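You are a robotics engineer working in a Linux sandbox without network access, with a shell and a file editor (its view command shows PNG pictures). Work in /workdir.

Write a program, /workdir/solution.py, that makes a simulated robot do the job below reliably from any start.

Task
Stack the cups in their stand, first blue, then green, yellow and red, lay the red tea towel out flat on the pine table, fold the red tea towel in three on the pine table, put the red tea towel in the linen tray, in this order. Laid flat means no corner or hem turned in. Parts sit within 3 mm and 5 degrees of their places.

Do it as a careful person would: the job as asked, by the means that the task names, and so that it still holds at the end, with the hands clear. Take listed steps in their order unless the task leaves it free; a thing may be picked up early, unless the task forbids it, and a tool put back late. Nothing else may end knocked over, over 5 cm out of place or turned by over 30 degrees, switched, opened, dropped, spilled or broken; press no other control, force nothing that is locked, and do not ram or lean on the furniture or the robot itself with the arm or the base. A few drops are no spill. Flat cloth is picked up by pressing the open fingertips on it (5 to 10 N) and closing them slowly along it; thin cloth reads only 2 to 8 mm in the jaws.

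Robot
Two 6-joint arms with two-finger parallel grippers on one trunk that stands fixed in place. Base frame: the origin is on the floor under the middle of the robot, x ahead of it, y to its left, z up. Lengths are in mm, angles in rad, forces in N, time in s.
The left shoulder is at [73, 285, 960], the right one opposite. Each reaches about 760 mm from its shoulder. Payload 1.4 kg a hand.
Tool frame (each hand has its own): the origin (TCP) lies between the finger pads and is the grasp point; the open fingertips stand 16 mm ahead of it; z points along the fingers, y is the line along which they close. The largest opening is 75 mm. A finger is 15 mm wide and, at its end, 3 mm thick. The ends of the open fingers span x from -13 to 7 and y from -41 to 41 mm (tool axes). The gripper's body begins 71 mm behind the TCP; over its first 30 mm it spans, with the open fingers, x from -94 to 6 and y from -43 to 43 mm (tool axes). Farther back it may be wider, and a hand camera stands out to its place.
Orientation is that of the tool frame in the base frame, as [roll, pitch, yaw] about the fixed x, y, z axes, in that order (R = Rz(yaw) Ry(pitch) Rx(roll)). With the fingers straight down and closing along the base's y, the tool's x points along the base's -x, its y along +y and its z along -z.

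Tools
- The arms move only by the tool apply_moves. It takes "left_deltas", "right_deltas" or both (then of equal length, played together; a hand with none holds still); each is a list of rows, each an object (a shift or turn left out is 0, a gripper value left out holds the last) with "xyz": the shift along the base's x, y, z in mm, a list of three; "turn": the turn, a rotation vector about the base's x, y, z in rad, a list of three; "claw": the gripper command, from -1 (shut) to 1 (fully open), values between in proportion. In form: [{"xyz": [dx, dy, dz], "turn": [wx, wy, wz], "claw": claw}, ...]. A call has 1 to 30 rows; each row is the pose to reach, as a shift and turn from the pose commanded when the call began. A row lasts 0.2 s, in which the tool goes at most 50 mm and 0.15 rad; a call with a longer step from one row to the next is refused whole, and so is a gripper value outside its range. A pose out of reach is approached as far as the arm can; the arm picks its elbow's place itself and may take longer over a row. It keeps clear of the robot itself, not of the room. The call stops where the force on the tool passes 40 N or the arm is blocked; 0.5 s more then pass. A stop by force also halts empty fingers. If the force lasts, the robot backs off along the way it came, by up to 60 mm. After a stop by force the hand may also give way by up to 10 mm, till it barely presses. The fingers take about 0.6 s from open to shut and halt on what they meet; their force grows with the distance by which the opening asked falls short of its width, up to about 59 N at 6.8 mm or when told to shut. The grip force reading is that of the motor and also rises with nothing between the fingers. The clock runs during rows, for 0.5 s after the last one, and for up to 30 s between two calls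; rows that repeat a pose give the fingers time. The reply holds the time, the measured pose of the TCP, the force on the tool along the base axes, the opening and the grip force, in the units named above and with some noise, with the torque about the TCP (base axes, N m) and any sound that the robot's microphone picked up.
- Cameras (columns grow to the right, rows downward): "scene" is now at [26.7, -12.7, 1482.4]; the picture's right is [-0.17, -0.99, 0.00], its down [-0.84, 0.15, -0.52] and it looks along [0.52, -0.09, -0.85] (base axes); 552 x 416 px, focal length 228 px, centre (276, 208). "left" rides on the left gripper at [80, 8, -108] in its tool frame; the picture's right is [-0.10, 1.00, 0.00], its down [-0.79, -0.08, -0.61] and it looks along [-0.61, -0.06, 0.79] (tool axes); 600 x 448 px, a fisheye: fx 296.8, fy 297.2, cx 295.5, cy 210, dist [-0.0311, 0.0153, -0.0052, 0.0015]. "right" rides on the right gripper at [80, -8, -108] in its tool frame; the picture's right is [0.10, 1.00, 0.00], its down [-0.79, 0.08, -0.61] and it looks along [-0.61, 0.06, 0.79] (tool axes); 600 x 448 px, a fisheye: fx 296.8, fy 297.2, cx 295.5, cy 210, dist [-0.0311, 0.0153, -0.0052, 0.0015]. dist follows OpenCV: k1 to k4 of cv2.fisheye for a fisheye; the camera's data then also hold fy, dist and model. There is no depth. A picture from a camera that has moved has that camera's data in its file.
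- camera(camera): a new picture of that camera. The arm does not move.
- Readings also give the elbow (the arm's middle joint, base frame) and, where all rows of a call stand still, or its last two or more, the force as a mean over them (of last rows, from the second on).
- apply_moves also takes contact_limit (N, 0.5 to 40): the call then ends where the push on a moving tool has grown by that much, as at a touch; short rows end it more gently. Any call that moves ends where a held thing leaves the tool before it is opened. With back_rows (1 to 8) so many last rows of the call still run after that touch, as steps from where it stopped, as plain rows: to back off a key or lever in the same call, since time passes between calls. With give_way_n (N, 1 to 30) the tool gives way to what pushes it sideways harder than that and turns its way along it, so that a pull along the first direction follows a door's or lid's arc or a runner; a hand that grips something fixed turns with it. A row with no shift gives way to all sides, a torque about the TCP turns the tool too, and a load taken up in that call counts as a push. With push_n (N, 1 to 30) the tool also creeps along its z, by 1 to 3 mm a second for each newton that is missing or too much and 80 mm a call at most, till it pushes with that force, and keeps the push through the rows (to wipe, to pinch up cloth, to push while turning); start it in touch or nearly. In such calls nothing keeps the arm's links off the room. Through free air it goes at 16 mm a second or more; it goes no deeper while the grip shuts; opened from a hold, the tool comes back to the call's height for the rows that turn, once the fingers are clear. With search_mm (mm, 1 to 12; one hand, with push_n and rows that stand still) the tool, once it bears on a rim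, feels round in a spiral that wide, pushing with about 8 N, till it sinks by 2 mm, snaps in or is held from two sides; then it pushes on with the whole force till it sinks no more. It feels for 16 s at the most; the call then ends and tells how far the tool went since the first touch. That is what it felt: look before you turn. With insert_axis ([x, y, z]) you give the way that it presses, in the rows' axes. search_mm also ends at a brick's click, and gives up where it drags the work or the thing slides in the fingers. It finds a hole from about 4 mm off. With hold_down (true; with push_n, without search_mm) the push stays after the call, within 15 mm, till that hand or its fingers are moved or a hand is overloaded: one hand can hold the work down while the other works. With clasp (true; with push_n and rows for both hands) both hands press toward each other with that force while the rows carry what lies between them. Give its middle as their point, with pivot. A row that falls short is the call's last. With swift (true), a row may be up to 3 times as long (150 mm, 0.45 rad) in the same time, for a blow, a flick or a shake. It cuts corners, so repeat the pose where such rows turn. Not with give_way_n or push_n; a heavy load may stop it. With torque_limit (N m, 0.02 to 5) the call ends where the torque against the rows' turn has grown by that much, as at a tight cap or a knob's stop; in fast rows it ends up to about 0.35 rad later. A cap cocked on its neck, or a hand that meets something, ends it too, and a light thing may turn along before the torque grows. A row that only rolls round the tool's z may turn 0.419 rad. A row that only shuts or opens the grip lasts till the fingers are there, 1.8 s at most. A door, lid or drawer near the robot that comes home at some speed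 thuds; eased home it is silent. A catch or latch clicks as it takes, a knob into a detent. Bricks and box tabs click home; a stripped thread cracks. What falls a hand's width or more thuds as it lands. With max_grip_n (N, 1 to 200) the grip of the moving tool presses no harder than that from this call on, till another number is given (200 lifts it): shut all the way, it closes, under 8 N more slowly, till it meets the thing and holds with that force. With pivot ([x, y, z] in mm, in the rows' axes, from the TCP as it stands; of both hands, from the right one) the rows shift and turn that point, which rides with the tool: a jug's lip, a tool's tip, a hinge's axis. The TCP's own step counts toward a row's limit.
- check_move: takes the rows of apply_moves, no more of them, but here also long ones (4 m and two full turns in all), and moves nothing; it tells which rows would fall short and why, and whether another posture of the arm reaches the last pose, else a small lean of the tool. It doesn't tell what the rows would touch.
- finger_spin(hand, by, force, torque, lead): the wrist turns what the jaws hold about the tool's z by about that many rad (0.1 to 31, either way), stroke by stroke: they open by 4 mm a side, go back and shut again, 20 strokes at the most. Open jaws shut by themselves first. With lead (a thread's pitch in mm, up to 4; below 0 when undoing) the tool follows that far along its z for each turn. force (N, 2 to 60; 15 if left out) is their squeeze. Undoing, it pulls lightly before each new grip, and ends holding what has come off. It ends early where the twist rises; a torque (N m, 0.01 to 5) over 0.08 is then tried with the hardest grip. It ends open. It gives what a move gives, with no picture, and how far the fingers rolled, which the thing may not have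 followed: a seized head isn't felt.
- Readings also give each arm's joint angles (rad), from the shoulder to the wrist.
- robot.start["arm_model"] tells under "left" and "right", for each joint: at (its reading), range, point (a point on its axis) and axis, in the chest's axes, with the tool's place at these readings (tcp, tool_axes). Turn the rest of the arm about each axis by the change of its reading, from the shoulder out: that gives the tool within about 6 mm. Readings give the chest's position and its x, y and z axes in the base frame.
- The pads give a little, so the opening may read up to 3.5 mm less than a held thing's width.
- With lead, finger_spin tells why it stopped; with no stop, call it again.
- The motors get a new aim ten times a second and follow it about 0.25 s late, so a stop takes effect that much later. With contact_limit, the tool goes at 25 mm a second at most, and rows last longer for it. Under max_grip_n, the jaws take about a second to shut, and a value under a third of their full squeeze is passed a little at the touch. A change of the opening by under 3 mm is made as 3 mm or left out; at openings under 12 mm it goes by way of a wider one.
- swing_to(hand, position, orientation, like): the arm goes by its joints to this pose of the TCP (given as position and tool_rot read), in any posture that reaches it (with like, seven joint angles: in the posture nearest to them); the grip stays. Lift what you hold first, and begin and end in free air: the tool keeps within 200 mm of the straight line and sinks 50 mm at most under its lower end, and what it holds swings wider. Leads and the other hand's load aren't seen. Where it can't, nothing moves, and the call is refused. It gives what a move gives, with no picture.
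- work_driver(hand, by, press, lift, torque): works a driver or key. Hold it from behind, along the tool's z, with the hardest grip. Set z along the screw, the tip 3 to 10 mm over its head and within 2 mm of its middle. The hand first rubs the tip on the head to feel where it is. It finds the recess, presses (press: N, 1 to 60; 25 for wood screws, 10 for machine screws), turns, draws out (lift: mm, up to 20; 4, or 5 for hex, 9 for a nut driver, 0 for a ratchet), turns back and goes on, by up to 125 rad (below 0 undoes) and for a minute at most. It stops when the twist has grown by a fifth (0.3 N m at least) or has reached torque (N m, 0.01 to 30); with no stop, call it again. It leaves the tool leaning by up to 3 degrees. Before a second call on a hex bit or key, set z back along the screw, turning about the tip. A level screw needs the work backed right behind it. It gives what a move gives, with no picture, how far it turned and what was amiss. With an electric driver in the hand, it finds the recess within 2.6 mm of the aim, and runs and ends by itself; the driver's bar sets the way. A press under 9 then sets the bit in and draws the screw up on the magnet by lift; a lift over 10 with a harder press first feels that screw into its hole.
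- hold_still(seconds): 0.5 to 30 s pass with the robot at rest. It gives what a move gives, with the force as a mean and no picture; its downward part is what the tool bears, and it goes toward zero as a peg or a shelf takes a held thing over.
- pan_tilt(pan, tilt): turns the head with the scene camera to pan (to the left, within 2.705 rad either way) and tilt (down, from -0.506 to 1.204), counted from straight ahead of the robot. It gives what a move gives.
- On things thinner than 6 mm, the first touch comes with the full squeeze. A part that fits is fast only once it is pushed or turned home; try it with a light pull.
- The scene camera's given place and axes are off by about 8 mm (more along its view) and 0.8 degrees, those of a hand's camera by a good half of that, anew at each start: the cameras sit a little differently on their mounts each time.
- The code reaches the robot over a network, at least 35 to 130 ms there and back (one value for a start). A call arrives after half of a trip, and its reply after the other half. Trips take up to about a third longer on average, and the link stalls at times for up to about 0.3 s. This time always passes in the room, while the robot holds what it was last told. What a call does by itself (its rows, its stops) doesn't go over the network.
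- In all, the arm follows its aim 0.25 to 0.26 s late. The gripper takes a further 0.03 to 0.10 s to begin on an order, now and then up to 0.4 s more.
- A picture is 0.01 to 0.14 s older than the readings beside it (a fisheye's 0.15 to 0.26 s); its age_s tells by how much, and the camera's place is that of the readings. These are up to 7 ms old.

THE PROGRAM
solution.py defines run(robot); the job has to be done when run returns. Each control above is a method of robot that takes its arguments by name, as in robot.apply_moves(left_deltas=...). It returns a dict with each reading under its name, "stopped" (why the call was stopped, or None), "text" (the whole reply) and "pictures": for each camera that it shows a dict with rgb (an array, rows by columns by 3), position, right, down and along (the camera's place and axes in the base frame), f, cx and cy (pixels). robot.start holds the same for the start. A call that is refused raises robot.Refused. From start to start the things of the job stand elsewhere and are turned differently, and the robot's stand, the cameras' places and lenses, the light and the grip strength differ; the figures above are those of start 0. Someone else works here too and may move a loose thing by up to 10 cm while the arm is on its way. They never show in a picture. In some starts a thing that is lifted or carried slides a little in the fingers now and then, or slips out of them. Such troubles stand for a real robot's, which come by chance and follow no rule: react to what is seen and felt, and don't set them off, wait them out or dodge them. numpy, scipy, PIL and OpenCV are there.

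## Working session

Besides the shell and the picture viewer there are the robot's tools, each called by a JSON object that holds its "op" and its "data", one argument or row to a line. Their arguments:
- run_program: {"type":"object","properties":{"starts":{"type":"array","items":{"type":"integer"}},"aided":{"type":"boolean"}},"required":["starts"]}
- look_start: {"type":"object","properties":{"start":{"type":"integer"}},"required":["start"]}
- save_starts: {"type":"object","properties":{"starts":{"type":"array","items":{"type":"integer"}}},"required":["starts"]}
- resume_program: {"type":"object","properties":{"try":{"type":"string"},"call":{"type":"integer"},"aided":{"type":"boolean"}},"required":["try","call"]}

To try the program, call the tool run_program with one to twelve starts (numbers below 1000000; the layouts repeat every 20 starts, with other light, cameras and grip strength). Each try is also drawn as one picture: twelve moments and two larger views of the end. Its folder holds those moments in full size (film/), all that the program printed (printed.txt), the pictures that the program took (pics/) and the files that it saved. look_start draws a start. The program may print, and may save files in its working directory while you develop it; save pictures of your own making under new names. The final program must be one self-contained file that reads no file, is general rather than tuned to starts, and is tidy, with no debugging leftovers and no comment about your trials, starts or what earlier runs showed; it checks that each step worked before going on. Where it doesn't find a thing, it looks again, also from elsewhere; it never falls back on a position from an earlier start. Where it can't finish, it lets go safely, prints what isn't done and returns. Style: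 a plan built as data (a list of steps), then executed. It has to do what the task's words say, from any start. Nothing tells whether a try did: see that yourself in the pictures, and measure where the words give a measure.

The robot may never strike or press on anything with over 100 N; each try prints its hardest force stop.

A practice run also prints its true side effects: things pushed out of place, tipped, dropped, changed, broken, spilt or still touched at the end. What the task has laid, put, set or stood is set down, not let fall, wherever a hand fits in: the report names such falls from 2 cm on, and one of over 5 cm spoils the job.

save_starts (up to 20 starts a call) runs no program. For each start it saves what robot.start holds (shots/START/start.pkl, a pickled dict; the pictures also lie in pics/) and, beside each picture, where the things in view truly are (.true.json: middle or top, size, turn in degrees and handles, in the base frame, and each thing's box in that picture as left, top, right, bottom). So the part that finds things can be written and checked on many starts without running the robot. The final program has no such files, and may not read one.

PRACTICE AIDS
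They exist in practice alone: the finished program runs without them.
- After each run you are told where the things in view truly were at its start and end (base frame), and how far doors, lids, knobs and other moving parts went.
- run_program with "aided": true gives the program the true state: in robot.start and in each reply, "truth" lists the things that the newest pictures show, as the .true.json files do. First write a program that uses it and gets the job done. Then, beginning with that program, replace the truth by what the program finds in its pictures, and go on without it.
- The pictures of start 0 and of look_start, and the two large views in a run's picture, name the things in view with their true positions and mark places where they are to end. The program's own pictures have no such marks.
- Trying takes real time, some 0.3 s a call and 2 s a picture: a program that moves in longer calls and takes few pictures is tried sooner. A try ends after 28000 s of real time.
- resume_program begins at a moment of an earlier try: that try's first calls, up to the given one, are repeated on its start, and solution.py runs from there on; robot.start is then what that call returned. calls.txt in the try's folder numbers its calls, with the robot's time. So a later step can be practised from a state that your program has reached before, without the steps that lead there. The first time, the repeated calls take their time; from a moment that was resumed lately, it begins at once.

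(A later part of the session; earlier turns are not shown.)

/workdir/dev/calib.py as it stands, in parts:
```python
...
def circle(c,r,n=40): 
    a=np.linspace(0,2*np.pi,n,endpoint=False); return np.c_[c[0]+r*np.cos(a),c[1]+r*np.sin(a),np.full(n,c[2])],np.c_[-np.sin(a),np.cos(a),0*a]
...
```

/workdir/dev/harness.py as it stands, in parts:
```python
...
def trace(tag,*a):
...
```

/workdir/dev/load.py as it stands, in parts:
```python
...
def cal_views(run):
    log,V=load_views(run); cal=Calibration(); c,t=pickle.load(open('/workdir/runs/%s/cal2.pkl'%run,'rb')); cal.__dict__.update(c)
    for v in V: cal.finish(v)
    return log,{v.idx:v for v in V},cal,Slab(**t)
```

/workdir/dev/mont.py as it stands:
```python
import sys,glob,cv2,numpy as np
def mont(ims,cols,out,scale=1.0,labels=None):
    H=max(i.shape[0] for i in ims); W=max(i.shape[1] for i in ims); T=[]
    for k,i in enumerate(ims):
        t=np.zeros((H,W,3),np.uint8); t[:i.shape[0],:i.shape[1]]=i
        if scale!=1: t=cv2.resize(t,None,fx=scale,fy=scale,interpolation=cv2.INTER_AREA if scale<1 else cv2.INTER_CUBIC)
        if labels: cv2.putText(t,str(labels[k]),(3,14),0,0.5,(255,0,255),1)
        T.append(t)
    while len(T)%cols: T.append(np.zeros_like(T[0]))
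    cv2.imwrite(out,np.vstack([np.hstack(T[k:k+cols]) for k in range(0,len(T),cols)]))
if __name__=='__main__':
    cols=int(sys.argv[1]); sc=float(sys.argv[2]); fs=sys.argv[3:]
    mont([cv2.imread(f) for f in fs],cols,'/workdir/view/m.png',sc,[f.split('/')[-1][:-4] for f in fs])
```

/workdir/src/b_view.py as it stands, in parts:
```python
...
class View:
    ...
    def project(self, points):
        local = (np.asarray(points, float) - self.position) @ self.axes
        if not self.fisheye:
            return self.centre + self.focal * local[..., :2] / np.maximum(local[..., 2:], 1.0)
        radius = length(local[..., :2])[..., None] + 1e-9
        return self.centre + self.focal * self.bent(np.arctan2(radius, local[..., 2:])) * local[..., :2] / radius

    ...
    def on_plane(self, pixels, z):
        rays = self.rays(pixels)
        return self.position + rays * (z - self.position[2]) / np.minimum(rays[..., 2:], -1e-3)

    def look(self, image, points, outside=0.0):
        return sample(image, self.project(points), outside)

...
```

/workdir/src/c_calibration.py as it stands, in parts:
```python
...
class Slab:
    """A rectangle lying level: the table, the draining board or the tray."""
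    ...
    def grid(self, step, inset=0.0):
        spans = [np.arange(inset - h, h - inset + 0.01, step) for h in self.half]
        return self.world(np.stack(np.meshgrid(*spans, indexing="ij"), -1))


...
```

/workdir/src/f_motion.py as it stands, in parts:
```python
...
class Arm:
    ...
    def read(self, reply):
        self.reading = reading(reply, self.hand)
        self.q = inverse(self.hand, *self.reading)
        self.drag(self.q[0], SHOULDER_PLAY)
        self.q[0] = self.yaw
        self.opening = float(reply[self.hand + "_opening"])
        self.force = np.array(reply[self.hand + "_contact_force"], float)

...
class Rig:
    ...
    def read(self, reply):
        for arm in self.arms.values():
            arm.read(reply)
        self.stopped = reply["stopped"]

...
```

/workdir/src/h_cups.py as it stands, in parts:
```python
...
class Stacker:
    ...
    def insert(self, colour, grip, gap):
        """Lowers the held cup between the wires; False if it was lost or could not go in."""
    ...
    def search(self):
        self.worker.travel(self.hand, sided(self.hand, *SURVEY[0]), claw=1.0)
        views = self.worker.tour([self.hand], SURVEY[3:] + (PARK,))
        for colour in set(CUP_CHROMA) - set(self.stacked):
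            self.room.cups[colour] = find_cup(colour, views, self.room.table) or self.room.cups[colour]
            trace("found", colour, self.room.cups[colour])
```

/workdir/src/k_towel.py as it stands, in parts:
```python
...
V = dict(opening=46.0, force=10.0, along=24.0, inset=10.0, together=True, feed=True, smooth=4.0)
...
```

{"op": "run_program", "data": {
  "starts": [12,3,1,35,29,28,54,56,52,75,63,65],
  "aided": true
}}

```text
start 12: the program ran to its end; ended at 543 s after 220 calls; force stops 1, the hardest at 40 N; side effects: linen tray was pushed out of place; picture: runs/022_start12/film.png
truly, at the start (base frame, mm): wire cup stand middle [591.0, -405.0, 815.0], turned -130.0 degrees; stacking cup middle [394.0, -458.0, 771.0], turned 178.0 degrees; stacking cup middle [433.0, -557.0, 763.0], turned -59.0 degrees; stacking cup middle [471.0, -247.0, 763.0], turned -6.0 degrees; stacking cup middle [268.0, -424.0, 771.0], turned -37.0 degrees; red tea towel middle [498.0, -63.0, 760.0], its own corners [[489.0, 31.0, 746.0], [443.0, -110.0, 742.0], [501.0, -166.0, 755.0], [566.0, -4.0, 741.0]], 22% lying open; pine table top [464.0, -70.0, 740.0], turned -90.0 degrees; linen tray top [430.0, 295.0, 746.0], turned -90.0 degrees; draining board middle [344.0, -425.0, 744.0], turned -90.0 degrees; linen tray middle [430.0, 295.0, 757.0], turned -90.0 degrees
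truly, at the end (base frame, mm): wire cup stand middle [591.0, -405.0, 815.0], turned -130.0 degrees; stacking cup middle [394.0, -458.0, 771.0], turned 178.0 degrees; stacking cup middle [433.0, -557.0, 763.0], turned -59.0 degrees; stacking cup middle [471.0, -247.0, 763.0], turned -6.0 degrees; stacking cup middle [268.0, -424.0, 771.0], turned -37.0 degrees; red tea towel middle [380.0, -10.0, 748.0], its own corners [[347.0, -118.0, 747.0], [330.0, -149.0, 741.0], [311.0, 59.0, 741.0], [320.0, 89.0, 774.0]], 41% lying open; pine table top [464.0, -70.0, 740.0], turned -90.0 degrees; linen tray top [297.0, 254.0, 746.0], turned -129.0 degrees; draining board middle [344.0, -425.0, 744.0], turned -90.0 degrees; linen tray middle [297.0, 254.0, 757.0], turned -129.0 degrees
truly, parts that move: door lever turns from 0 (shut) to 40 (open) degrees: -0 at the start, -0 to -0 on the way, -0 at the end
FAIL the towel does not lie flat

start 3: the program ran to its end; ended at 555 s after 228 calls; force stops 0; side effects: none; picture: runs/022_start3/film.png
truly, at the start (base frame, mm): wire cup stand middle [585.0, -213.0, 815.0], turned 6.0 degrees; stacking cup middle [626.0, -438.0, 763.0], turned 98.0 degrees; stacking cup middle [317.0, -261.0, 771.0], turned 91.0 degrees; stacking cup middle [393.0, -275.0, 771.0], turned 79.0 degrees; stacking cup middle [342.0, -465.0, 766.0], turned -150.0 degrees; red tea towel middle [465.0, 46.0, 759.0], its own corners [[496.0, 134.0, 742.0], [419.0, 9.0, 741.0], [422.0, -50.0, 750.0], [565.0, 83.0, 741.0]], 21% lying open; linen tray top [480.0, 395.0, 746.0], turned -90.0 degrees; draining board middle [385.0, -348.0, 744.0], turned -93.0 degrees
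truly, at the end (base frame, mm): wire cup stand middle [585.0, -213.0, 815.0], turned 6.0 degrees; stacking cup middle [626.0, -438.0, 763.0], turned 98.0 degrees; stacking cup middle [317.0, -261.0, 771.0], turned 91.0 degrees; stacking cup middle [393.0, -275.0, 771.0], turned 79.0 degrees; stacking cup middle [342.0, -465.0, 766.0], turned -150.0 degrees; red tea towel middle [384.0, 126.0, 748.0], its own corners [[547.0, 104.0, 741.0], [248.0, 317.0, 724.0], [479.0, 279.0, 767.0], [420.0, -103.0, 741.0]], 53% lying open; pine table top [515.0, 30.0, 740.0], turned -90.0 degrees; linen tray top [480.0, 395.0, 746.0], turned -90.0 degrees; draining board middle [385.0, -348.0, 744.0], turned -93.0 degrees; linen tray middle [480.0, 395.0, 757.0], turned -90.0 degrees
truly, parts that move: door lever turns from 0 (shut) to 40 (open) degrees: -0 at the start, -0 to -0 on the way, -0 at the end
FAIL the towel does not lie flat

start 1: the program ran to its end; ended at 708 s after 288 calls; force stops 4, the hardest at 40 N; side effects: none; picture: runs/022_start1/film.png
truly, at the start (base frame, mm): wire cup stand middle [584.0, -292.0, 815.0], turned -85.0 degrees; stacking cup middle [560.0, -541.0, 763.0], turned 75.0 degrees; stacking cup middle [360.0, -438.0, 771.0], turned -97.0 degrees; stacking cup middle [348.0, -219.0, 763.0], turned -78.0 degrees; stacking cup middle [417.0, -575.0, 771.0], turned -61.0 degrees; red tea towel middle [453.0, -111.0, 760.0], its own corners [[510.0, -26.0, 741.0], [383.0, -110.0, 742.0], [388.0, -172.0, 771.0], [549.0, -113.0, 743.0]], 19% lying open; pine table top [514.0, -120.0, 740.0], turned -90.0 degrees; linen tray top [480.0, 245.0, 746.0], turned -90.0 degrees; draining board middle [399.0, -489.0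, 744.0], turned -97.0 degrees; linen tray middle [480.0, 245.0, 757.0], turned -90.0 degrees
truly, at the end (base frame, mm): wire cup stand middle [584.0, -292.0, 815.0], turned -85.0 degrees; stacking cup middle [560.0, -541.0, 763.0], turned 75.0 degrees; stacking cup middle [360.0, -438.0, 771.0], turned -97.0 degrees; stacking cup middle [348.0, -219.0, 763.0], turned -78.0 degrees; stacking cup middle [417.0, -575.0, 771.0], turned -61.0 degrees; red tea towel middle [376.0, 19.0, 724.0], its own corners [[556.0, 171.0, 741.0], [261.0, 125.0, 597.0], [248.0, -161.0, 643.0], [599.0, -76.0, 752.0]], 69% lying open; pine table top [514.0, -120.0, 740.0], turned -90.0 degrees; linen tray top [472.0, 267.0, 746.0], turned -86.0 degrees; draining board middle [399.0, -489.0, 744.0], turned -97.0 degrees; linen tray middle [472.0, 267.0, 757.0], turned -86.0 degrees; door middle [-100.0, 672.0, 999.0], turned to 0.0 degrees (shut 0.0, open 100.0)
truly, parts that move: door lever turns from 0 (shut) to 40 (open) degrees: -0 at the start, -0 to -0 on the way, -0 at the end; door turns from 0 (shut) to 100 (open) degrees: 0 at the start, 0 to 0 on the way, 0 at the end
FAIL the towel does not lie flat

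start 35: the program ran to its end; ended at 488 s after 207 calls; force stops 0; side effects: none; picture: runs/022_start35/film.png
truly, at the start (base frame, mm): wire cup stand middle [598.0, -401.0, 815.0], turned 129.0 degrees; stacking cup middle [402.0, -449.0, 771.0], turned -156.0 degrees; stacking cup middle [271.0, -555.0, 766.0], turned -144.0 degrees; stacking cup middle [466.0, -239.0, 763.0], turned 6.0 degrees; stacking cup middle [329.0, -239.0, 763.0], turned -136.0 degrees; red tea towel middle [452.0, -44.0, 760.0], its own corners [[437.0, 51.0, 741.0], [412.0, -96.0, 741.0], [447.0, -139.0, 749.0], [540.0, 33.0, 741.0]], 22% lying open; pine table top [464.0, -70.0, 740.0], turned -90.0 degrees; linen tray top [430.0, 295.0, 746.0], turned -90.0 degrees; draining board middle [350.0, -434.0, 744.0], turned -89.0 degrees; linen tray middle [430.0, 295.0, 757.0], turned -90.0 degrees
truly, at the end (base frame, mm): wire cup stand middle [530.0, -377.0, 815.0], turned 122.0 degrees; stacking cup middle [402.0, -449.0, 771.0], turned -156.0 degrees; stacking cup middle [271.0, -555.0, 766.0], turned -144.0 degrees; stacking cup middle [466.0, -239.0, 763.0], turned 6.0 degrees; stacking cup middle [329.0, -239.0, 763.0], turned -136.0 degrees; red tea towel middle [390.0, 112.0, 755.0], its own corners [[262.0, 330.0, 765.0], [568.0, 50.0, 741.0], [392.0, -133.0, 762.0], [476.0, 249.0, 753.0]], 49% lying open; pine table top [464.0, -70.0, 740.0], turned -90.0 degrees; linen tray top [430.0, 295.0, 746.0], turned -90.0 degrees; draining board middle [350.0, -434.0, 744.0], turned -89.0 degrees; linen tray middle [430.0, 295.0, 757.0], turned -90.0 degrees
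truly, parts that move: door lever turns from 0 (shut) to 40 (open) degrees: -0 at the start, -0 to -0 on the way, -0 at the end
FAIL the towel does not lie flat

start 29: the program ran to its end; ended at 568 s after 242 calls; force stops 0; side effects: none; picture: runs/022_start29/film.png
truly, at the start (base frame, mm): wire cup stand middle [539.0, -207.0, 815.0], turned -79.0 degrees; stacking cup middle [617.0, -365.0, 763.0], turned -149.0 degrees; stacking cup middle [279.0, -212.0, 763.0], turned -41.0 degrees; stacking cup middle [371.0, -215.0, 766.0], turned 134.0 degrees; stacking cup middle [294.0, -393.0, 771.0], turned 155.0 degrees; red tea towel middle [443.0, -34.0, 761.0], its own corners [[472.0, 60.0, 741.0], [373.0, -61.0, 742.0], [386.0, -118.0, 759.0], [523.0, -18.0, 741.0]], 21% lying open; pine table top [465.0, 30.0, 740.0], turned -90.0 degrees; linen tray top [430.0, 395.0, 746.0], turned -90.0 degrees; draining board middle [344.0, -333.0, 744.0], turned -84.0 degrees; linen tray middle [430.0, 395.0, 757.0], turned -90.0 degrees
truly, at the end (base frame, mm): wire cup stand middle [539.0, -207.0, 815.0], turned -79.0 degrees; stacking cup middle [617.0, -365.0, 763.0], turned -149.0 degrees; stacking cup middle [279.0, -212.0, 763.0], turned -41.0 degrees; stacking cup middle [371.0, -215.0, 766.0], turned 134.0 degrees; stacking cup middle [294.0, -393.0, 771.0], turned 155.0 degrees; red tea towel middle [440.0, 418.0, 755.0], its own corners [[341.0, 393.0, 765.0], [302.0, 332.0, 748.0], [583.0, 336.0, 749.0], [569.0, 413.0, 763.0]], 32% lying open; pine table top [465.0, 30.0, 740.0], turned -90.0 degrees; linen tray top [430.0, 395.0, 746.0], turned -90.0 degrees; draining board middle [344.0, -333.0, 744.0], turned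 -84.0 degrees; linen tray middle [430.0, 395.0, 757.0], turned -90.0 degrees
truly, parts that move: door lever turns from 0 (shut) to 40 (open) degrees: -0 at the start, -0 to -0 on the way, -0 at the end
flat

start 28: the program ran to its end; ended at 518 s after 215 calls; force stops 0; side effects: linen tray was pushed out of place; picture: runs/022_start28/film.png
truly, at the start (base frame, mm): wire cup stand middle [548.0, -327.0, 815.0], turned 0.0 degrees; stacking cup middle [508.0, -497.0, 771.0], turned 162.0 degrees; stacking cup middle [362.0, -233.0, 763.0], turned 93.0 degrees; stacking cup middle [406.0, -426.0, 771.0], turned 160.0 degrees; stacking cup middle [392.0, -532.0, 771.0], turned 76.0 degrees; red tea towel middle [476.0, -110.0, 760.0], its own corners [[513.0, -18.0, 741.0], [416.0, -124.0, 741.0], [418.0, -183.0, 761.0], [569.0, -102.0, 742.0]], 19% lying open; pine table top [514.0, -120.0, 740.0], turned -90.0 degrees; linen tray top [480.0, 245.0, 746.0], turned -90.0 degrees; draining board middle [467.0, -494.0, 744.0], turned -100.0 degrees; linen tray middle [480.0, 245.0, 757.0], turned -90.0 degrees
truly, at the end (base frame, mm): wire cup stand middle [548.0, -327.0, 815.0], turned 0.0 degrees; stacking cup middle [508.0, -497.0, 771.0], turned 162.0 degrees; stacking cup middle [362.0, -233.0, 763.0], turned 93.0 degrees; stacking cup middle [406.0, -426.0, 771.0], turned 160.0 degrees; stacking cup middle [392.0, -532.0, 771.0], turned 76.0 degrees; red tea towel middle [376.0, 135.0, 755.0], its own corners [[409.0, -116.0, 757.0], [484.0, 255.0, 763.0], [235.0, 355.0, 748.0], [453.0, 141.0, 750.0]], 40% lying open; pine table top [514.0, -120.0, 740.0], turned -90.0 degrees; linen tray top [357.0, 345.0,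 746.0], turned -93.0 degrees; linen tray middle [357.0, 345.0, 758.0], turned -93.0 degrees; draining board middle [467.0, -494.0, 744.0], turned -100.0 degrees; door middle [-100.0, 672.0, 999.0], turned to 0.0 degrees (shut 0.0, open 100.0)
truly, parts that move: door lever turns from 0 (shut) to 40 (open) degrees: -0 at the start, -0 to -0 on the way, -0 at the end; door turns from 0 (shut) to 100 (open) degrees: 0 at the start, 0 to 0 on the way, 0 at the end
FAIL the towel does not lie flat

start 54: the program ran to its end; ended at 489 s after 200 calls; force stops 0; side effects: none; picture: runs/022_start54/film.png
truly, at the start (base frame, mm): wire cup stand middle [601.0, -274.0, 815.0], turned -165.0 degrees; stacking cup middle [469.0, -226.0, 763.0], turned 143.0 degrees; stacking cup middle [324.0, -215.0, 763.0], turned -77.0 degrees; stacking cup middle [525.0, -447.0, 763.0], turned -63.0 degrees; stacking cup middle [325.0, -499.0, 771.0], turned -4.0 degrees; red tea towel middle [497.0, -79.0, 759.0], its own corners [[498.0, 27.0, 741.0], [442.0, -117.0, 742.0], [472.0, -172.0, 762.0], [583.0, -54.0, 742.0]], 19% lying open; pine table top [464.0, -70.0, 740.0], turned -90.0 degrees; linen tray top [430.0, 295.0, 746.0], turned -90.0 degrees; draining board middle [339.0, -426.0, 744.0], turned -93.0 degrees; linen tray middle [430.0, 295.0, 757.0], turned -90.0 degrees
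truly, at the end (base frame, mm): wire cup stand middle [601.0, -274.0, 815.0], turned -165.0 degrees; stacking cup middle [469.0, -226.0, 763.0], turned 143.0 degrees; stacking cup middle [324.0, -215.0, 763.0], turned -77.0 degrees; stacking cup middle [525.0, -447.0, 763.0], turned -63.0 degrees; stacking cup middle [325.0, -499.0, 771.0], turned -4.0 degrees; red tea towel middle [439.0, 310.0, 758.0], its own corners [[565.0, 284.0, 777.0], [513.0, 227.0, 753.0], [350.0, 234.0, 753.0], [294.0, 315.0, 755.0]], 27% lying open; pine table top [464.0, -70.0, 740.0], turned -90.0 degrees; linen tray top [430.0, 295.0, 746.0], turned -90.0 degrees; draining board middle [339.0, -426.0, 744.0], turned -93.0 degrees; linen tray middle [430.0, 295.0, 757.0], turned -90.0 degrees
truly, parts that move: door lever turns from 0 (shut) to 40 (open) degrees: -0 at the start, -0 to -0 on the way, -0 at the end
flat

start 56: the program ran to its end; ended at 537 s after 224 calls; force stops 1, the hardest at 40 N; side effects: none; picture: runs/022_start56/film.png
truly, at the start (base frame, mm): wire cup stand middle [527.0, -200.0, 815.0], turned -34.0 degrees; stacking cup middle [570.0, -445.0, 763.0], turned 174.0 degrees; stacking cup middle [327.0, -292.0, 771.0], turned 34.0 degrees; stacking cup middle [600.0, -325.0, 763.0], turned 151.0 degrees; stacking cup middle [332.0, -505.0, 767.0], turned -5.0 degrees; red tea towel middle [522.0, -38.0, 759.0], its own corners [[515.0, 52.0, 741.0], [475.0, -89.0, 741.0], [523.0, -140.0, 755.0], [576.0, 18.0, 741.0]], 21% lying open; pine table top [515.0, -20.0, 740.0], turned -90.0 degrees; linen tray top [480.0, 345.0, 746.0], turned -90.0 degrees; draining board middle [400.0, -387.0, 744.0], turned -90.0 degrees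; linen tray middle [480.0, 345.0, 757.0], turned -90.0 degrees
truly, at the end (base frame, mm): wire cup stand middle [427.0, -252.0, 815.0], turned -51.0 degrees; stacking cup middle [570.0, -445.0, 763.0], turned 174.0 degrees; stacking cup middle [327.0, -292.0, 771.0], turned 34.0 degrees; stacking cup middle [600.0, -325.0, 763.0], turned 151.0 degrees; stacking cup middle [332.0, -505.0, 767.0], turned -5.0 degrees; red tea towel middle [392.0, 25.0, 728.0], its own corners [[591.0, -135.0, 741.0], [239.0, -95.0, 635.0], [262.0, 174.0, 645.0], [593.0, 149.0, 749.0]], 77% lying open; pine table top [515.0, -20.0, 740.0], turned -90.0 degrees; linen tray top [480.0, 345.0, 746.0], turned -90.0 degrees; draining board middle [400.0, -387.0, 744.0], turned -90.0 degrees; linen tray middle [480.0, 345.0, 757.0], turned -90.0 degrees
truly, parts that move: door lever turns from 0 (shut) to 40 (open) degrees: -0 at the start, -0 to -0 on the way, -0 at the end
FAIL the towel does not lie flat

start 52: the program did not end by itself; ended at 73 s after 35 calls; force stops 0; side effects: tea towel is still touched; picture: runs/022_start52/film.png
truly, at the start (base frame, mm): wire cup stand middle [591.0, -405.0, 815.0], turned -130.0 degrees; stacking cup middle [394.0, -458.0, 771.0], turned 178.0 degrees; stacking cup middle [433.0, -557.0, 763.0], turned -59.0 degrees; stacking cup middle [471.0, -247.0, 763.0], turned -6.0 degrees; stacking cup middle [268.0, -424.0, 771.0], turned -37.0 degrees; red tea towel middle [498.0, -63.0, 760.0], its own corners [[489.0, 31.0, 746.0], [443.0, -110.0, 742.0], [501.0, -166.0, 755.0], [566.0, -4.0, 741.0]], 22% lying open; pine table top [464.0, -70.0, 740.0], turned -90.0 degrees; linen tray top [430.0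, 295.0, 746.0], turned -90.0 degrees; draining board middle [344.0, -425.0, 744.0], turned -90.0 degrees; linen tray middle [430.0, 295.0, 757.0], turned -90.0 degrees
truly, at the end (base frame, mm): wire cup stand middle [591.0, -405.0, 815.0], turned -130.0 degrees; stacking cup middle [394.0, -458.0, 771.0], turned 178.0 degrees; stacking cup middle [433.0, -557.0, 763.0], turned -59.0 degrees; stacking cup middle [471.0, -247.0, 763.0], turned -6.0 degrees; stacking cup middle [268.0, -424.0, 771.0], turned -37.0 degrees; red tea towel middle [539.0, 79.0, 774.0], its own corners [[437.0, -12.0, 741.0], [469.0, -10.0, 741.0], [559.0, 0.0, 741.0], [448.0, 82.0, 744.0]], 21% lying open; pine table top [464.0, -70.0, 740.0], turned -90.0 degrees; linen tray top [430.0, 295.0, 746.0], turned -90.0 degrees; linen tray middle [430.0, 295.0, 757.0], turned -90.0 degrees; draining board middle [344.0, -425.0, 744.0], turned -90.0 degrees
truly, parts that move: door lever turns from 0 (shut) to 40 (open) degrees: -0 at the start, -0 to -0 on the way, -0 at the end

start 75: the program ran to its end; ended at 587 s after 225 calls; force stops 1, the hardest at 40 N; side effects: none; picture: runs/022_start75/film.png
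truly, at the start (base frame, mm): wire cup stand middle [598.0, -401.0, 815.0], turned 129.0 degrees; stacking cup middle [402.0, -449.0, 771.0], turned -156.0 degrees; stacking cup middle [271.0, -555.0, 766.0], turned -144.0 degrees; stacking cup middle [466.0, -239.0, 763.0], turned 6.0 degrees; stacking cup middle [329.0, -239.0, 763.0], turned -136.0 degrees; red tea towel middle [452.0, -44.0, 760.0], its own corners [[437.0, 51.0, 741.0], [412.0, -95.0, 741.0], [447.0, -139.0, 749.0], [540.0, 33.0, 741.0]], 22% lying open; pine table top [464.0, -70.0, 740.0], turned -90.0 degrees; linen tray top [430.0, 295.0, 746.0], turned -90.0 degrees; draining board middle [350.0, -433.0, 744.0], turned -89.0 degrees; linen tray middle [430.0, 295.0, 757.0], turned -90.0 degrees
truly, at the end (base frame, mm): wire cup stand middle [532.0, -451.0, 815.0], turned 129.0 degrees; stacking cup middle [402.0, -449.0, 771.0], turned -156.0 degrees; stacking cup middle [271.0, -555.0, 766.0], turned -144.0 degrees; stacking cup middle [466.0, -239.0, 763.0], turned 6.0 degrees; stacking cup middle [329.0, -239.0, 763.0], turned -136.0 degrees; red tea towel middle [377.0, 91.0, 758.0], its own corners [[442.0, -132.0, 748.0], [343.0, 247.0, 747.0], [286.0, 260.0, 754.0], [520.0, -42.0, 741.0]], 32% lying open; pine table top [464.0, -70.0, 740.0], turned -90.0 degrees; linen tray top [430.0, 295.0, 746.0], turned -90.0 degrees; draining board middle [350.0, -433.0, 744.0], turned -89.0 degrees; linen tray middle [430.0, 295.0, 757.0], turned -90.0 degrees
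truly, parts that move: door lever turns from 0 (shut) to 40 (open) degrees: -0 at the start, -0 to -0 on the way, -0 at the end
FAIL the towel does not lie flat

start 63: the program did not end by itself; ended at 27 s after 26 calls; force stops 0; side effects: none; picture: runs/022_start63/film.png
truly, at the start (base frame, mm): wire cup stand middle [585.0, -213.0, 815.0], turned 6.0 degrees; stacking cup middle [626.0, -438.0, 763.0], turned 98.0 degrees; stacking cup middle [317.0, -261.0, 771.0], turned 91.0 degrees; stacking cup middle [393.0, -275.0, 771.0], turned 79.0 degrees; stacking cup middle [342.0, -465.0, 766.0], turned -150.0 degrees; red tea towel middle [465.0, 46.0, 759.0], its own corners [[496.0, 134.0, 742.0], [419.0, 9.0, 741.0], [422.0, -50.0, 750.0], [565.0, 83.0, 741.0]], 21% lying open; linen tray top [480.0, 395.0, 746.0], turned -90.0 degrees; draining board middle [385.0, -348.0, 744.0], turned -93.0 degrees
truly, at the end (base frame, mm): wire cup stand middle [585.0, -213.0, 815.0], turned 6.0 degrees; stacking cup middle [626.0, -438.0, 763.0], turned 98.0 degrees; stacking cup middle [317.0, -261.0, 771.0], turned 91.0 degrees; stacking cup middle [393.0, -275.0, 771.0], turned 79.0 degrees; stacking cup middle [342.0, -465.0, 766.0], turned -150.0 degrees; red tea towel middle [465.0, 46.0, 759.0], its own corners [[496.0, 134.0, 742.0], [419.0, 9.0, 741.0], [422.0, -50.0, 750.0], [565.0, 83.0, 741.0]], 21% lying open; pine table top [515.0, 30.0, 740.0], turned -90.0 degrees; linen tray top [480.0, 395.0, 746.0], turned -90.0 degrees; draining board middle [385.0, -348.0, 744.0], turned -93.0 degrees; linen tray middle [480.0, 395.0, 757.0], turned -90.0 degrees; door lever middle [189.0, 822.0, 1021.0], turned to -0.0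 degrees (shut 0.0, open 40.0)
truly, parts that move: door lever turns from 0 (shut) to 40 (open) degrees: -0 at the start, -0 to -0 on the way, -0 at the end

start 65: the program ran to its end; ended at 594 s after 238 calls; force stops 2, the hardest at 40 N; side effects: none; picture: runs/022_start65/film.png
truly, at the start (base frame, mm): wire cup stand middle [583.0, -280.0, 815.0], turned -155.0 degrees; stacking cup middle [470.0, -340.0, 763.0], turned 113.0 degrees; stacking cup middle [521.0, -453.0, 763.0], turned 26.0 degrees; stacking cup middle [347.0, -243.0, 771.0], turned -148.0 degrees; stacking cup middle [355.0, -410.0, 771.0], turned 168.0 degrees; red tea towel middle [482.0, -101.0, 759.0], its own corners [[526.0, -7.0, 745.0], [411.0, -110.0, 742.0], [418.0, -186.0, 750.0], [580.0, -92.0, 741.0]], 24% lying open; linen tray top [430.0, 295.0, 746.0], turned -90.0 degrees; linen tray middle [430.0, 295.0, 757.0], turned -90.0 degrees; draining board middle [358.0, -326.0, 744.0], turned -98.0 degrees
truly, at the end (base frame, mm): wire cup stand middle [583.0, -280.0, 815.0], turned -155.0 degrees; stacking cup middle [470.0, -340.0, 763.0], turned 113.0 degrees; stacking cup middle [521.0, -453.0, 763.0], turned 26.0 degrees; stacking cup middle [347.0, -243.0, 771.0], turned -148.0 degrees; stacking cup middle [355.0, -410.0, 771.0], turned 168.0 degrees; red tea towel middle [475.0, -33.0, 756.0], its own corners [[303.0, 4.0, 741.0], [521.0, 63.0, 748.0], [516.0, -90.0, 741.0], [414.0, -29.0, 741.0]], 25% lying open; pine table top [464.0, -70.0, 740.0], turned -90.0 degrees; linen tray top [430.0, 295.0, 746.0], turned -90.0 degrees; draining board middle [358.0, -326.0, 744.0], turned -98.0 degrees; linen tray middle [430.0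, 295.0, 757.0], turned -90.0 degrees
truly, parts that move: door lever turns from 0 (shut) to 40 (open) degrees: -0 at the start, -0 to -0 on the way, -0 at the end
FAIL the towel does not lie flat
```

```bash
cd /workdir; cat runs/022_start52/printed.txt runs/022_start63/printed.txt | tail -5; dmesg 2>/dev/null | tail -3; cat /sys/fs/cgroup/memory.events /sys/fs/cgroup/memory.peak 2>/dev/null; cat > dev/sumt.py <<'EOF'
import sys,glob,re
for d in sorted(glob.glob('/workdir/runs/%s_*'%sys.argv[1])):
    out=[]
    try: L=open(d+'/trace.txt').read().splitlines()
    except: continue
    for l in L:
        p=l.split()
        if len(p)<3: continue
        if p[2]=='SURVEY':
            m=re.search(r'TRUE (\S+)',l); out.append('[%s:%s]'%(p[0],m.group(1)[-3:] if m else p[3]))
        elif p[2]=='PINCH': out.append(p[3][0].upper()+('%.0f'%float(p[-1]) if float(p[-1])>0.8 else 'x'))
        elif p[2]=='DIAGONAL': out.append('D%.0f'%float(p[3]))
        elif p[2] in('SLIP','FAIL'): out.append('<%s %s>'%(p[0],' '.join(p[3:])[:40]))
        elif p[2]=='[stopped]' and 'force' in l: out.append('!F%s'%p[0])
        elif p[2]=='DO': out.append('{%s}'%p[3])
    print(d.split('start')[-1],' '.join(out))
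EOF
python3 dev/sumt.py 022
```

```text
1 [27:.19] L4 !F37 [40:.20] R3 [50:.22] L3 D404 [68:.44] !F76 L2 R2 [90:.66] Lx R2 <104 the towel is not where it was> [112:.45] L7 !F123 [127:.41] Rx Rx R2 [157:.29] L2 D366 [174:.29] R4 D381 [192:.16] L3 D365 <207 no two opposite corners were found> [213:.21] L6 !F222 [226:.18] R4 [237:.16] L4 D302 [252:.20] R3 D413 [270:.41] L2 R2 <288 the towel does not lie flat>
12 [27:.22] L2 [39:.21] R3 [49:.20] L2 D489 [70:.40] L9 R2 !F86 [91:.52] L2 [103:.25] R2 [113:.22] L2 <123 the towel slipped> [132:.29] L3 [144:.32] R2 [154:.33] L2 D524 [176:.56] L3 R2 [195:.74] L2 R3 <215 the towel slipped> <220 the towel does not lie flat>
28 [27:.19] L4 [39:.20] R2 [50:.32] L9 D417 [68:.58] L3 R3 [91:.76] L2 R2 [114:.98] L2 R2 [139:.80] L2 R3 [163:.95] Lx L2 [183:.25] R3 [194:.23] L2 D519 <215 the towel does not lie flat>
29 [27:.21] L5 [39:.22] R3 [49:.29] L2 D472 [69:.56] L2 [81:.38] R2 [91:.31] L4 D445 [110:.52] L2 R2 [134:.87] L2 R3 [158:.99] Lx R3 Lx L3 [195:.79] [201:.58] L2 R2 [225:.25] L6 [242:.32]
3 [27:.21] L4 [39:.27] R3 [49:.18] L3 D460 [69:.43] L2 [81:.37] R2 [91:.32] L2 D418 [109:.51] L2 R4 [128:.75] <131 the towel is not where it was> [136:.75] L2 [148:.30] R3 [158:.30] L3 D459 [178:.53] Lx L2 [198:.27] R3 [208:.24] L2 D492 <228 the towel does not lie flat>
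35 [27:.22] L4 [39:.28] R3 [49:.25] L2 D445 [68:.38] L3 R2 [92:.90] L2 R2 [115:.96] L2 R2 [142:.89] L2 R2 [166:.98] L2 [178:.26] R3 [188:.30] L3 D471 <207 the towel does not lie flat>
52 [27:.22] L3
54 [27:.19] L4 [39:.29] R3 [49:.26] L2 D435 [68:.45] L2 R3 [90:.68] L2 R2 [113:.93] L8 R3 [139:.97] L3 R2 [156:.80] [162:.57] L3 R2 [183:.28] L4 [200:.27]
56 [27:.21] L4 [39:.22] R3 [49:.20] L1 D537 [73:.33] L4 [85:.24] R1 [96:.37] L2 D488 [117:.58] L2 !F128 Rx R2 [152:.83] <152 the right hand cannot reach [ 588. -138.> [158:.83] L2 [170:.29] R2 [180:.25] L2 D520 [202:.54] L2 R3 <224 the towel does not lie flat>
63 
65 [27:.24] L4 [39:.17] R7 [49:.19] L6 D359 [66:.23] R2 D408 [84:.60] L3 R2 [101:.81] L2 R2 [120:.98] L2 R2 [141:.91] !F147 L2 R3 [161:.97] !F164 L2 [175:.24] R4 [185:.13] L3 D336 [202:.23] R4 D358 [219:.19] L3 D360 <233 no two opposite corners were found> <238 the towel does not lie flat>
75 [27:.22] L4 [39:.27] R3 [49:.29] L2 D520 [71:.47] L2 R3 [89:.69] L2 R2 [106:.98] L2 R2 !F123 [131:.88] L2 R2 [148:.90] L2 [160:.25] R4 [171:.13] L2 D204 [190:.25] R2 D381 [208:.26] L5 D403 <225 the towel does not lie flat>
```

```bash
cd /workdir; cat > dev/outl.py <<'EOF'
# outl.py cols step run start:call,call ... : plan views with outlines
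exec(open('/workdir/dev/load.py').read())
def draw(v,m,half=(275,240.),step=1.6):
    g=Slab(m,0,np.array(half),742).grid(step)[::-1,::-1]
    im=np.ascontiguousarray(v.look(v.rgb,g)[...,::-1]); U=lambda q:(int((m[1]+half[1]-q[1])/step),int((m[0]+half[0]-q[0])/step))
    for t in v.truth or []:
        if 'towel' in t['name']:
            for p in t['own_corners']: cv2.circle(im,U(v.on_plane(v.project(np.array(p)),742)),4,(255,255,0),1)
    return im,U
if __name__=='__main__':
    ims=[];lab=[]; step=float(sys.argv[2]); dy=float(__import__('os').environ.get('DY',30))
    for arg in sys.argv[4:]:
        s,calls=arg.split(':'); log,V,cal,table=cal_views('%s_start%s'%(sys.argv[3],s))
        for call in map(int,calls.split(',')):
            v=V[min(k for k in V if k>=call)]; t=[t['lies_open'] for t in v.truth or [] if 'towel' in t['name']]
            ims.append(draw(v,np.array([table.centre[0],dy]),step=step)[0]); lab.append('%s:%d %s %s'%(s,v.idx,v.name[0],t))
    mont(ims,int(sys.argv[1]),'/workdir/view/m.png',1,lab)
EOF
rm view/m.png; python3 dev/outl.py 6 1.7 022 28:68,91,114,139,163 35:68,92,115,142,166 65:84,101,120,141,161 75:71,89,106,131,148 54:68,90,113,139; grep -h SURVEY runs/022_start{28,35,65,75,54,29}/trace.txt | awk '$4>0.85' | cut -c1-150
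```

```text
114 252s SURVEY 0.95 [454.4 300. ] 23.8 TRUE 0.98 top 757 [[737,-146,741],[292,-143,757],[297,150,741],[743,117,741]] sides [445 293 447 263]
163 387s SURVEY 0.91 [438.3 298.7] 24.22 TRUE 0.95 top 762 [[734,-168,741],[303,-110,745],[342,183,741],[769,100,737]] sides [435 296 435 270]
92 197s SURVEY 0.87 [422.5 292.9] 48.67 TRUE 0.90 top 769 [[245,-146,755],[629,-100,741],[594,185,741],[248,91,744]] sides [387 287 359 237]
115 256s SURVEY 0.93 [451.1 301.4] 28.63 TRUE 0.96 top 762 [[245,-149,750],[686,-122,741],[686,134,741],[241,145,749]] sides [442 256 445 294]
142 312s SURVEY 0.86 [407.  306.4] 35.62 TRUE 0.89 top 772 [[224,-144,742],[629,-132,742],[614,156,741],[226,146,744]] sides [405 288 388 290]
166 373s SURVEY 0.96 [453.3 298. ] 23.24 TRUE 0.98 top 752 [[238,-144,742],[685,-130,741],[685,152,741],[244,151,744]] sides [447 282 441 295]
120 279s SURVEY 0.95 [449.6 297.9] 27.07 TRUE 0.98 top 758 [[687,-130,741],[248,-161,749],[228,131,741],[669,131,744]] sides [440 293 441 262]
141 328s SURVEY 0.87 [435.2 294.8] 37.54 TRUE 0.91 top 763 [[651,-150,741],[228,-136,761],[219,133,741],[627,130,744]] sides [424 270 408 281]
161 386s SURVEY 0.95 [446.6 300.2] 23.87 TRUE 0.97 top 757 [[689,-134,742],[255,-140,756],[254,154,741],[683,131,746]] sides [434 294 430 265]
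106 257s SURVEY 0.95 [450.5 299.6] 30.03 TRUE 0.98 top 753 [[250,-150,744],[675,-130,745],[687,133,741],[247,140,751]] sides [425 263 440 290]
131 322s SURVEY 0.87 [414.6 297.2] 38.74 TRUE 0.88 top 773 [[220,-133,755],[609,-126,755],[569,130,743],[220,138,757]] sides [389 259 349 271]
148 375s SURVEY 0.88 [434.6 295.3] 46.78 TRUE 0.90 top 760 [[246,-73,753],[669,-128,750],[638,136,741],[299,194,758]] sides [427 266 344 272]
113 274s SURVEY 0.89 [446.  298.6] 53.83 TRUE 0.93 top 766 [[248,-120,742],[686,-84,747],[665,102,741],[245,176,743]] sides [440 187 426 296]
139 336s SURVEY 0.95 [448.5 298.8] 18.21 TRUE 0.97 top 756 [[205,-101,741],[640,-120,751],[657,155,748],[218,181,741]] sides [436 276 440 282]
158 396s SURVEY 0.96 [447.  299.4] 11.59 TRUE 0.99 top 752 [[247,203,741],[681,182,751],[680,-106,741],[239,-91,743]] sides [435 288 441 294]
```

View /workdir/view/m.png

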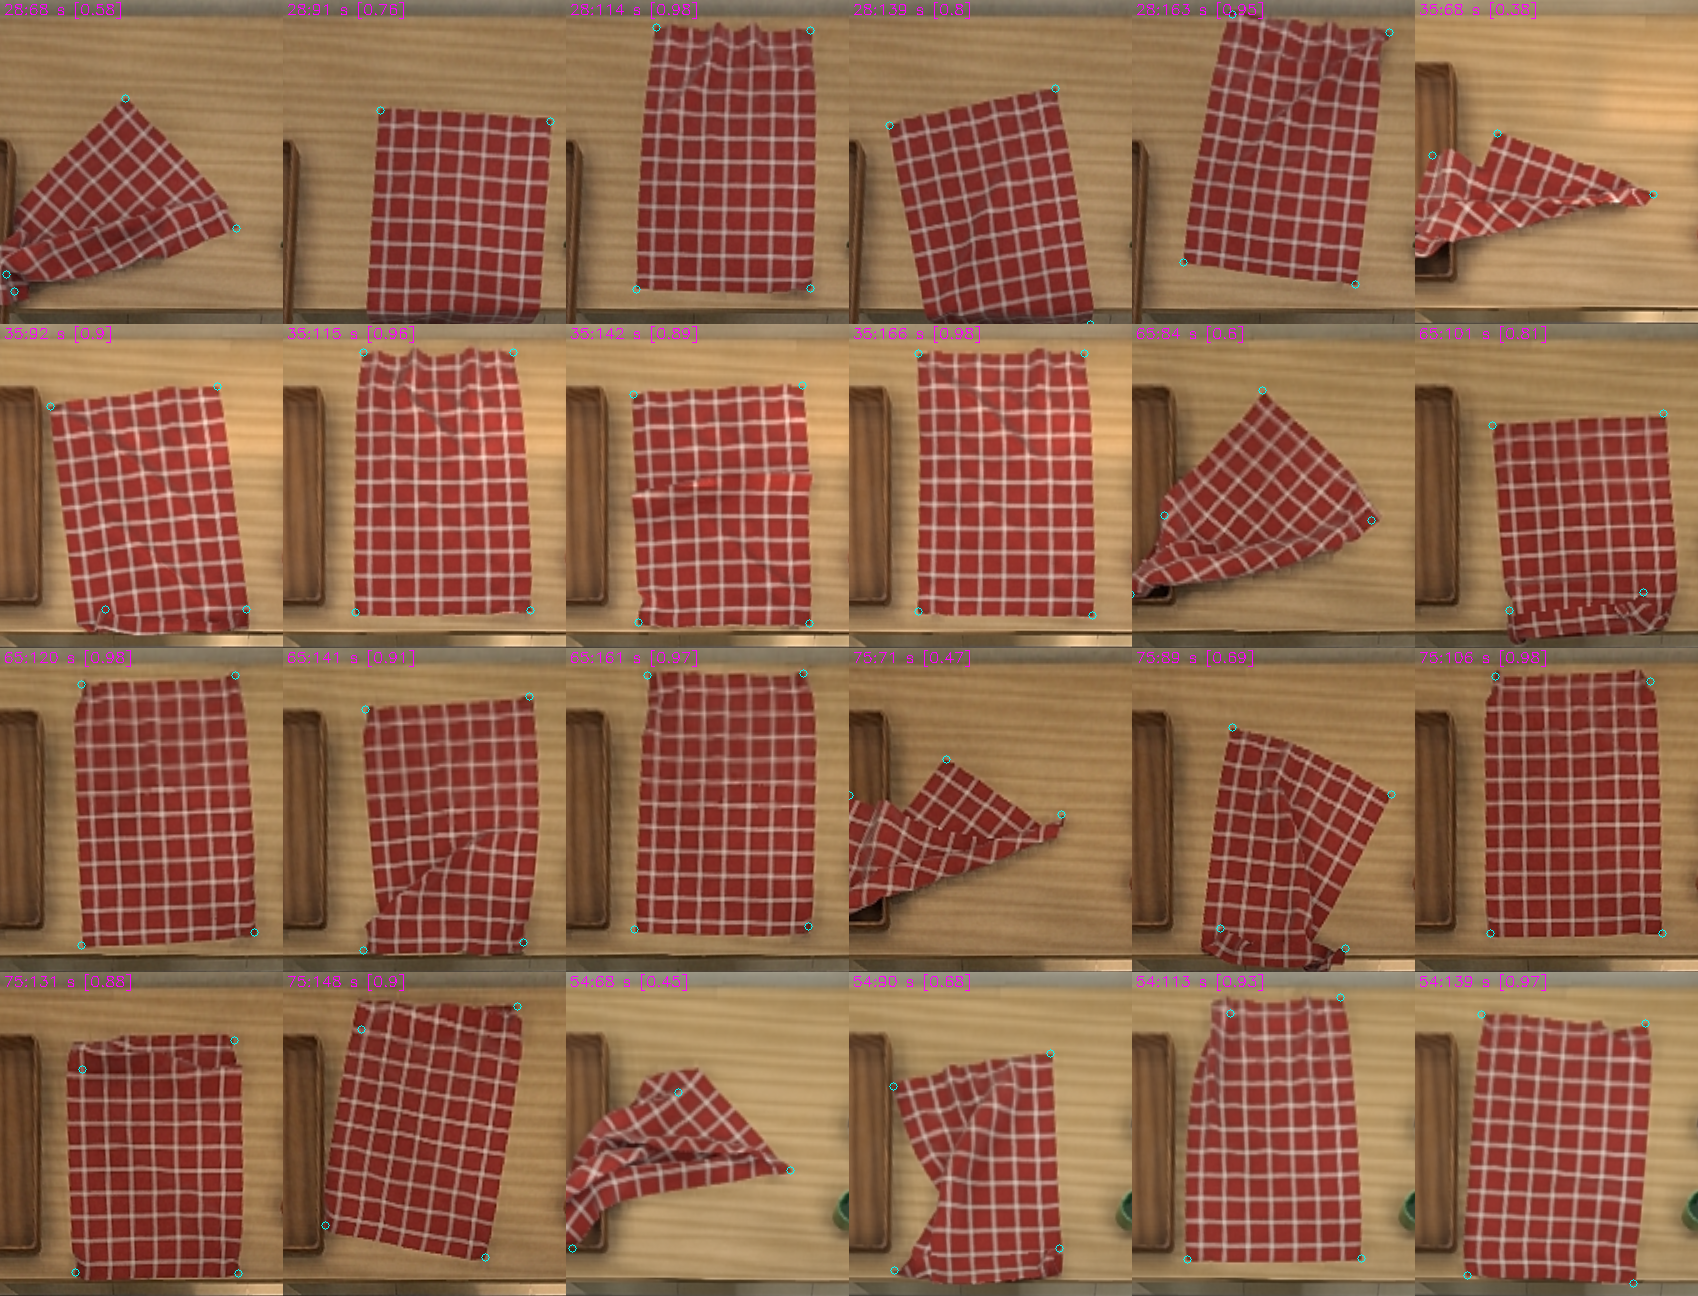

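```bash
cd /workdir; rm view/m.png; python3 - <<'EOF'
import sys; sys.path.insert(0,'dev')
exec(open('/workdir/dev/outl.py').read().split("if __name__")[0])
ims=[];lab=[]
for s,calls in ((29,(158,195,201,225,226,235,242)),(54,(139,156,162,183,184,193,200))):
    log,V,cal,table=cal_views('022_start%d'%s)
    for c in calls:
        v=V[min(k for k in V if k>=c)]
        if v.name=='scene' and c not in (235,193): im=draw(v,np.array([table.centre[0],table.centre[1]+(330 if c in(242,200) else 70)]),(275,210),1.7)[0]
        else: im=cv2.resize(v.rgb[...,::-1] if v.name!='scene' else v.rgb[40:320,120:330,::-1],(248,324))
        ims.append(im); lab.append('%d:%d'%(s,v.idx))
mont(ims,7,'view/m.png',1,lab)
EOF
sed -n '/^158 /,$p' runs/022_start29/trace.txt | cut -c1-250 | head -50
```

```text
158 396s SURVEY 0.96 [447.  299.4] 11.59 TRUE 0.99 top 752 [[247,203,741],[681,182,751],[680,-106,741],[239,-91,743]] sides [435 288 441 294]
158 396s end 177.81 [246.7 202.8 742. ] [236.6 -84.9 742. ] 287.91
160 401s sharpen left [246.7 202.8 742. ] [ 3.  -2.4  0. ]
163 406s pressed pos [258.7 176.9 767.4] err [-2.1  0.9  5.4] rot [ 0.2  0.4 -0.2] F [-1.2 -1.1  1.1] open 46.0
164 407s pinched pos [266.4 153.1 766.8] err [6.4 0.1 4.8] rot [ 0.  -1.1 -0.5] F [-1.   2.1  1.6] open 0.0
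165 409s PINCH left 46.0 10.0 True roll -32 lean 3 0.0
166 409s sharpen right [236.6 -84.9 742. ] [ 2.3 -7.4  0. ]
169 414s pressed pos [251.1 -69.6 764.2] err [-0.6 -0.8  2.2] rot [-0.1  0.2  0.1] F [-0.7 -0.7  6.5] open 45.5
170 415s pinched pos [250.3 -65.  764.6] err [ -2.3 -19.2   2.6] rot [0.4 0.6 0.1] F [-0.6 -1.   6.6] open 9.2
171 416s PINCH right 46.0 10.0 True roll 48 lean 2 3.0
175 422s sharpen left [249.7 200.4 742. ] [-16.4 -17.6   0. ]
178 427s pressed pos [248.  154.6 765.3] err [ 0.1 -0.9  3.2] rot [-0.3 -0.3  0. ] F [-2.1  1.   1.3] open 54.0
179 428s pinched pos [246.7 128.3 764.3] err [-0.3 -0.2  2.1] rot [-0.2 -0.1 -0.1] F [-1.1  2.7  0.9] open 0.0
180 430s PINCH left 54.0 11.0 True roll -37 lean 3 0.0
184 436s sharpen left [233.3 182.8 742. ] [ -2.1 -11.8   0. ]
187 441s pressed pos [244.8 144.7 764.6] err [-3.8  4.   2.5] rot [ 0.5  0.  -0. ] F [-0.8 -0.9  1.1] open 62.0
188 443s pinched pos [242.1 130.3 764. ] err [-5.5 20.6  1.8] rot [ 0.4  0.2 -0.1] F [0.2 0.4 2.9] open 3.4
189 444s PINCH left 62.0 12.0 True roll -37 lean 3 3.4
190 445s stretch 155.67 171.66 3.4 3.0
191 447s stretch 181.67 193.5 3.4 3.0
192 448s stretch 207.67 201.86 3.4 3.0
193 449s stretch 233.67 206.78 3.4 3.0
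195 451s SURVEY 0.46 [346.5 246.3] 149.26 TRUE 0.79 top 894 [[252,156,880],[623,175,751],[609,-113,741],[244,-46,864]] sides [393 289 391 203]
201 476s SURVEY 0.54 [257.2 304. ] 116.52 TRUE 0.58 top 768 [[371,161,751],[596,179,751],[575,-110,741],[386,-49,748]] sides [226 290 199 211]
201 476s end -4.76 [591.9 180.5 742. ] [ 567.6 -103.2  742. ] 284.69
205 485s sharpen left [591.9 180.5 742. ] [13.1 -6.4  0. ]
208 490s pressed pos [586.1 157.6 756.9] err [-4.6  6.4 -6.4] rot [2.  0.6 1.2] F [ 3.3 -0.1 17.1] open 45.9
209 492s pinched pos [585.3 136.4 756. ] err [-3.5  8.2 -7.3] rot [2.4 0.2 1. ] F [ 1.8  0.6 16.9] open 1.9
210 493s PINCH left 46.0 10.0 True roll -14 lean 15 1.9
211 493s sharpen right [ 567.6 -103.2  742. ] [ 6.2 -2.7  0. ]
214 499s pressed pos [549.8 -63.2 761.3] err [-13.   17.6  -2.1] rot [-0.4  0.9 -0. ] F [ 3.4  1.2 13. ] open 45.9
215 501s pinched pos [552.5 -45.7 761.3] err [-11.4  12.1  -2.1] rot [-2.5  0.4 -0. ] F [ 0.  -0.3 13.4] open 5.1
216 503s PINCH right 46.0 10.0 True roll 33 lean 20 2.0
217 504s stretch 187.68 185.8 1.9 2.0
218 505s stretch 213.68 209.75 1.9 2.0
219 507s stretch 239.68 220.77 1.9 2.0
225 522s SURVEY 0.23 [117.5 302.3] 175.61 TRUE 0.25 top 776 [[368,153,750],[350,183,754],[361,-83,763],[376,-63,751]] sides [ 35 266  28 216]
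230 534s pressed pos [374.  166.5 761.7] err [-1.5 -2.3 -0.3] rot [-0.4  0.2 -0.3] F [ 0.5 -0.7 13.6] open 63.8
231 537s pinched pos [373.2 166.6 762. ] err [-2.3 -2.2  0. ] rot [-0.   0.5 -0.3] F [ 0.4  0.2 15.7] open 9.3
232 539s PINCH left 64.0 12.0 False roll 61 lean 1 5.6
242 568s SURVEY 0.34 [318.6 171.9] 120.62 TRUE 0.32 top 779 [[341,393,765],[302,332,748],[583,336,749],[569,413,763]] sides [ 74 281  80 229]
```

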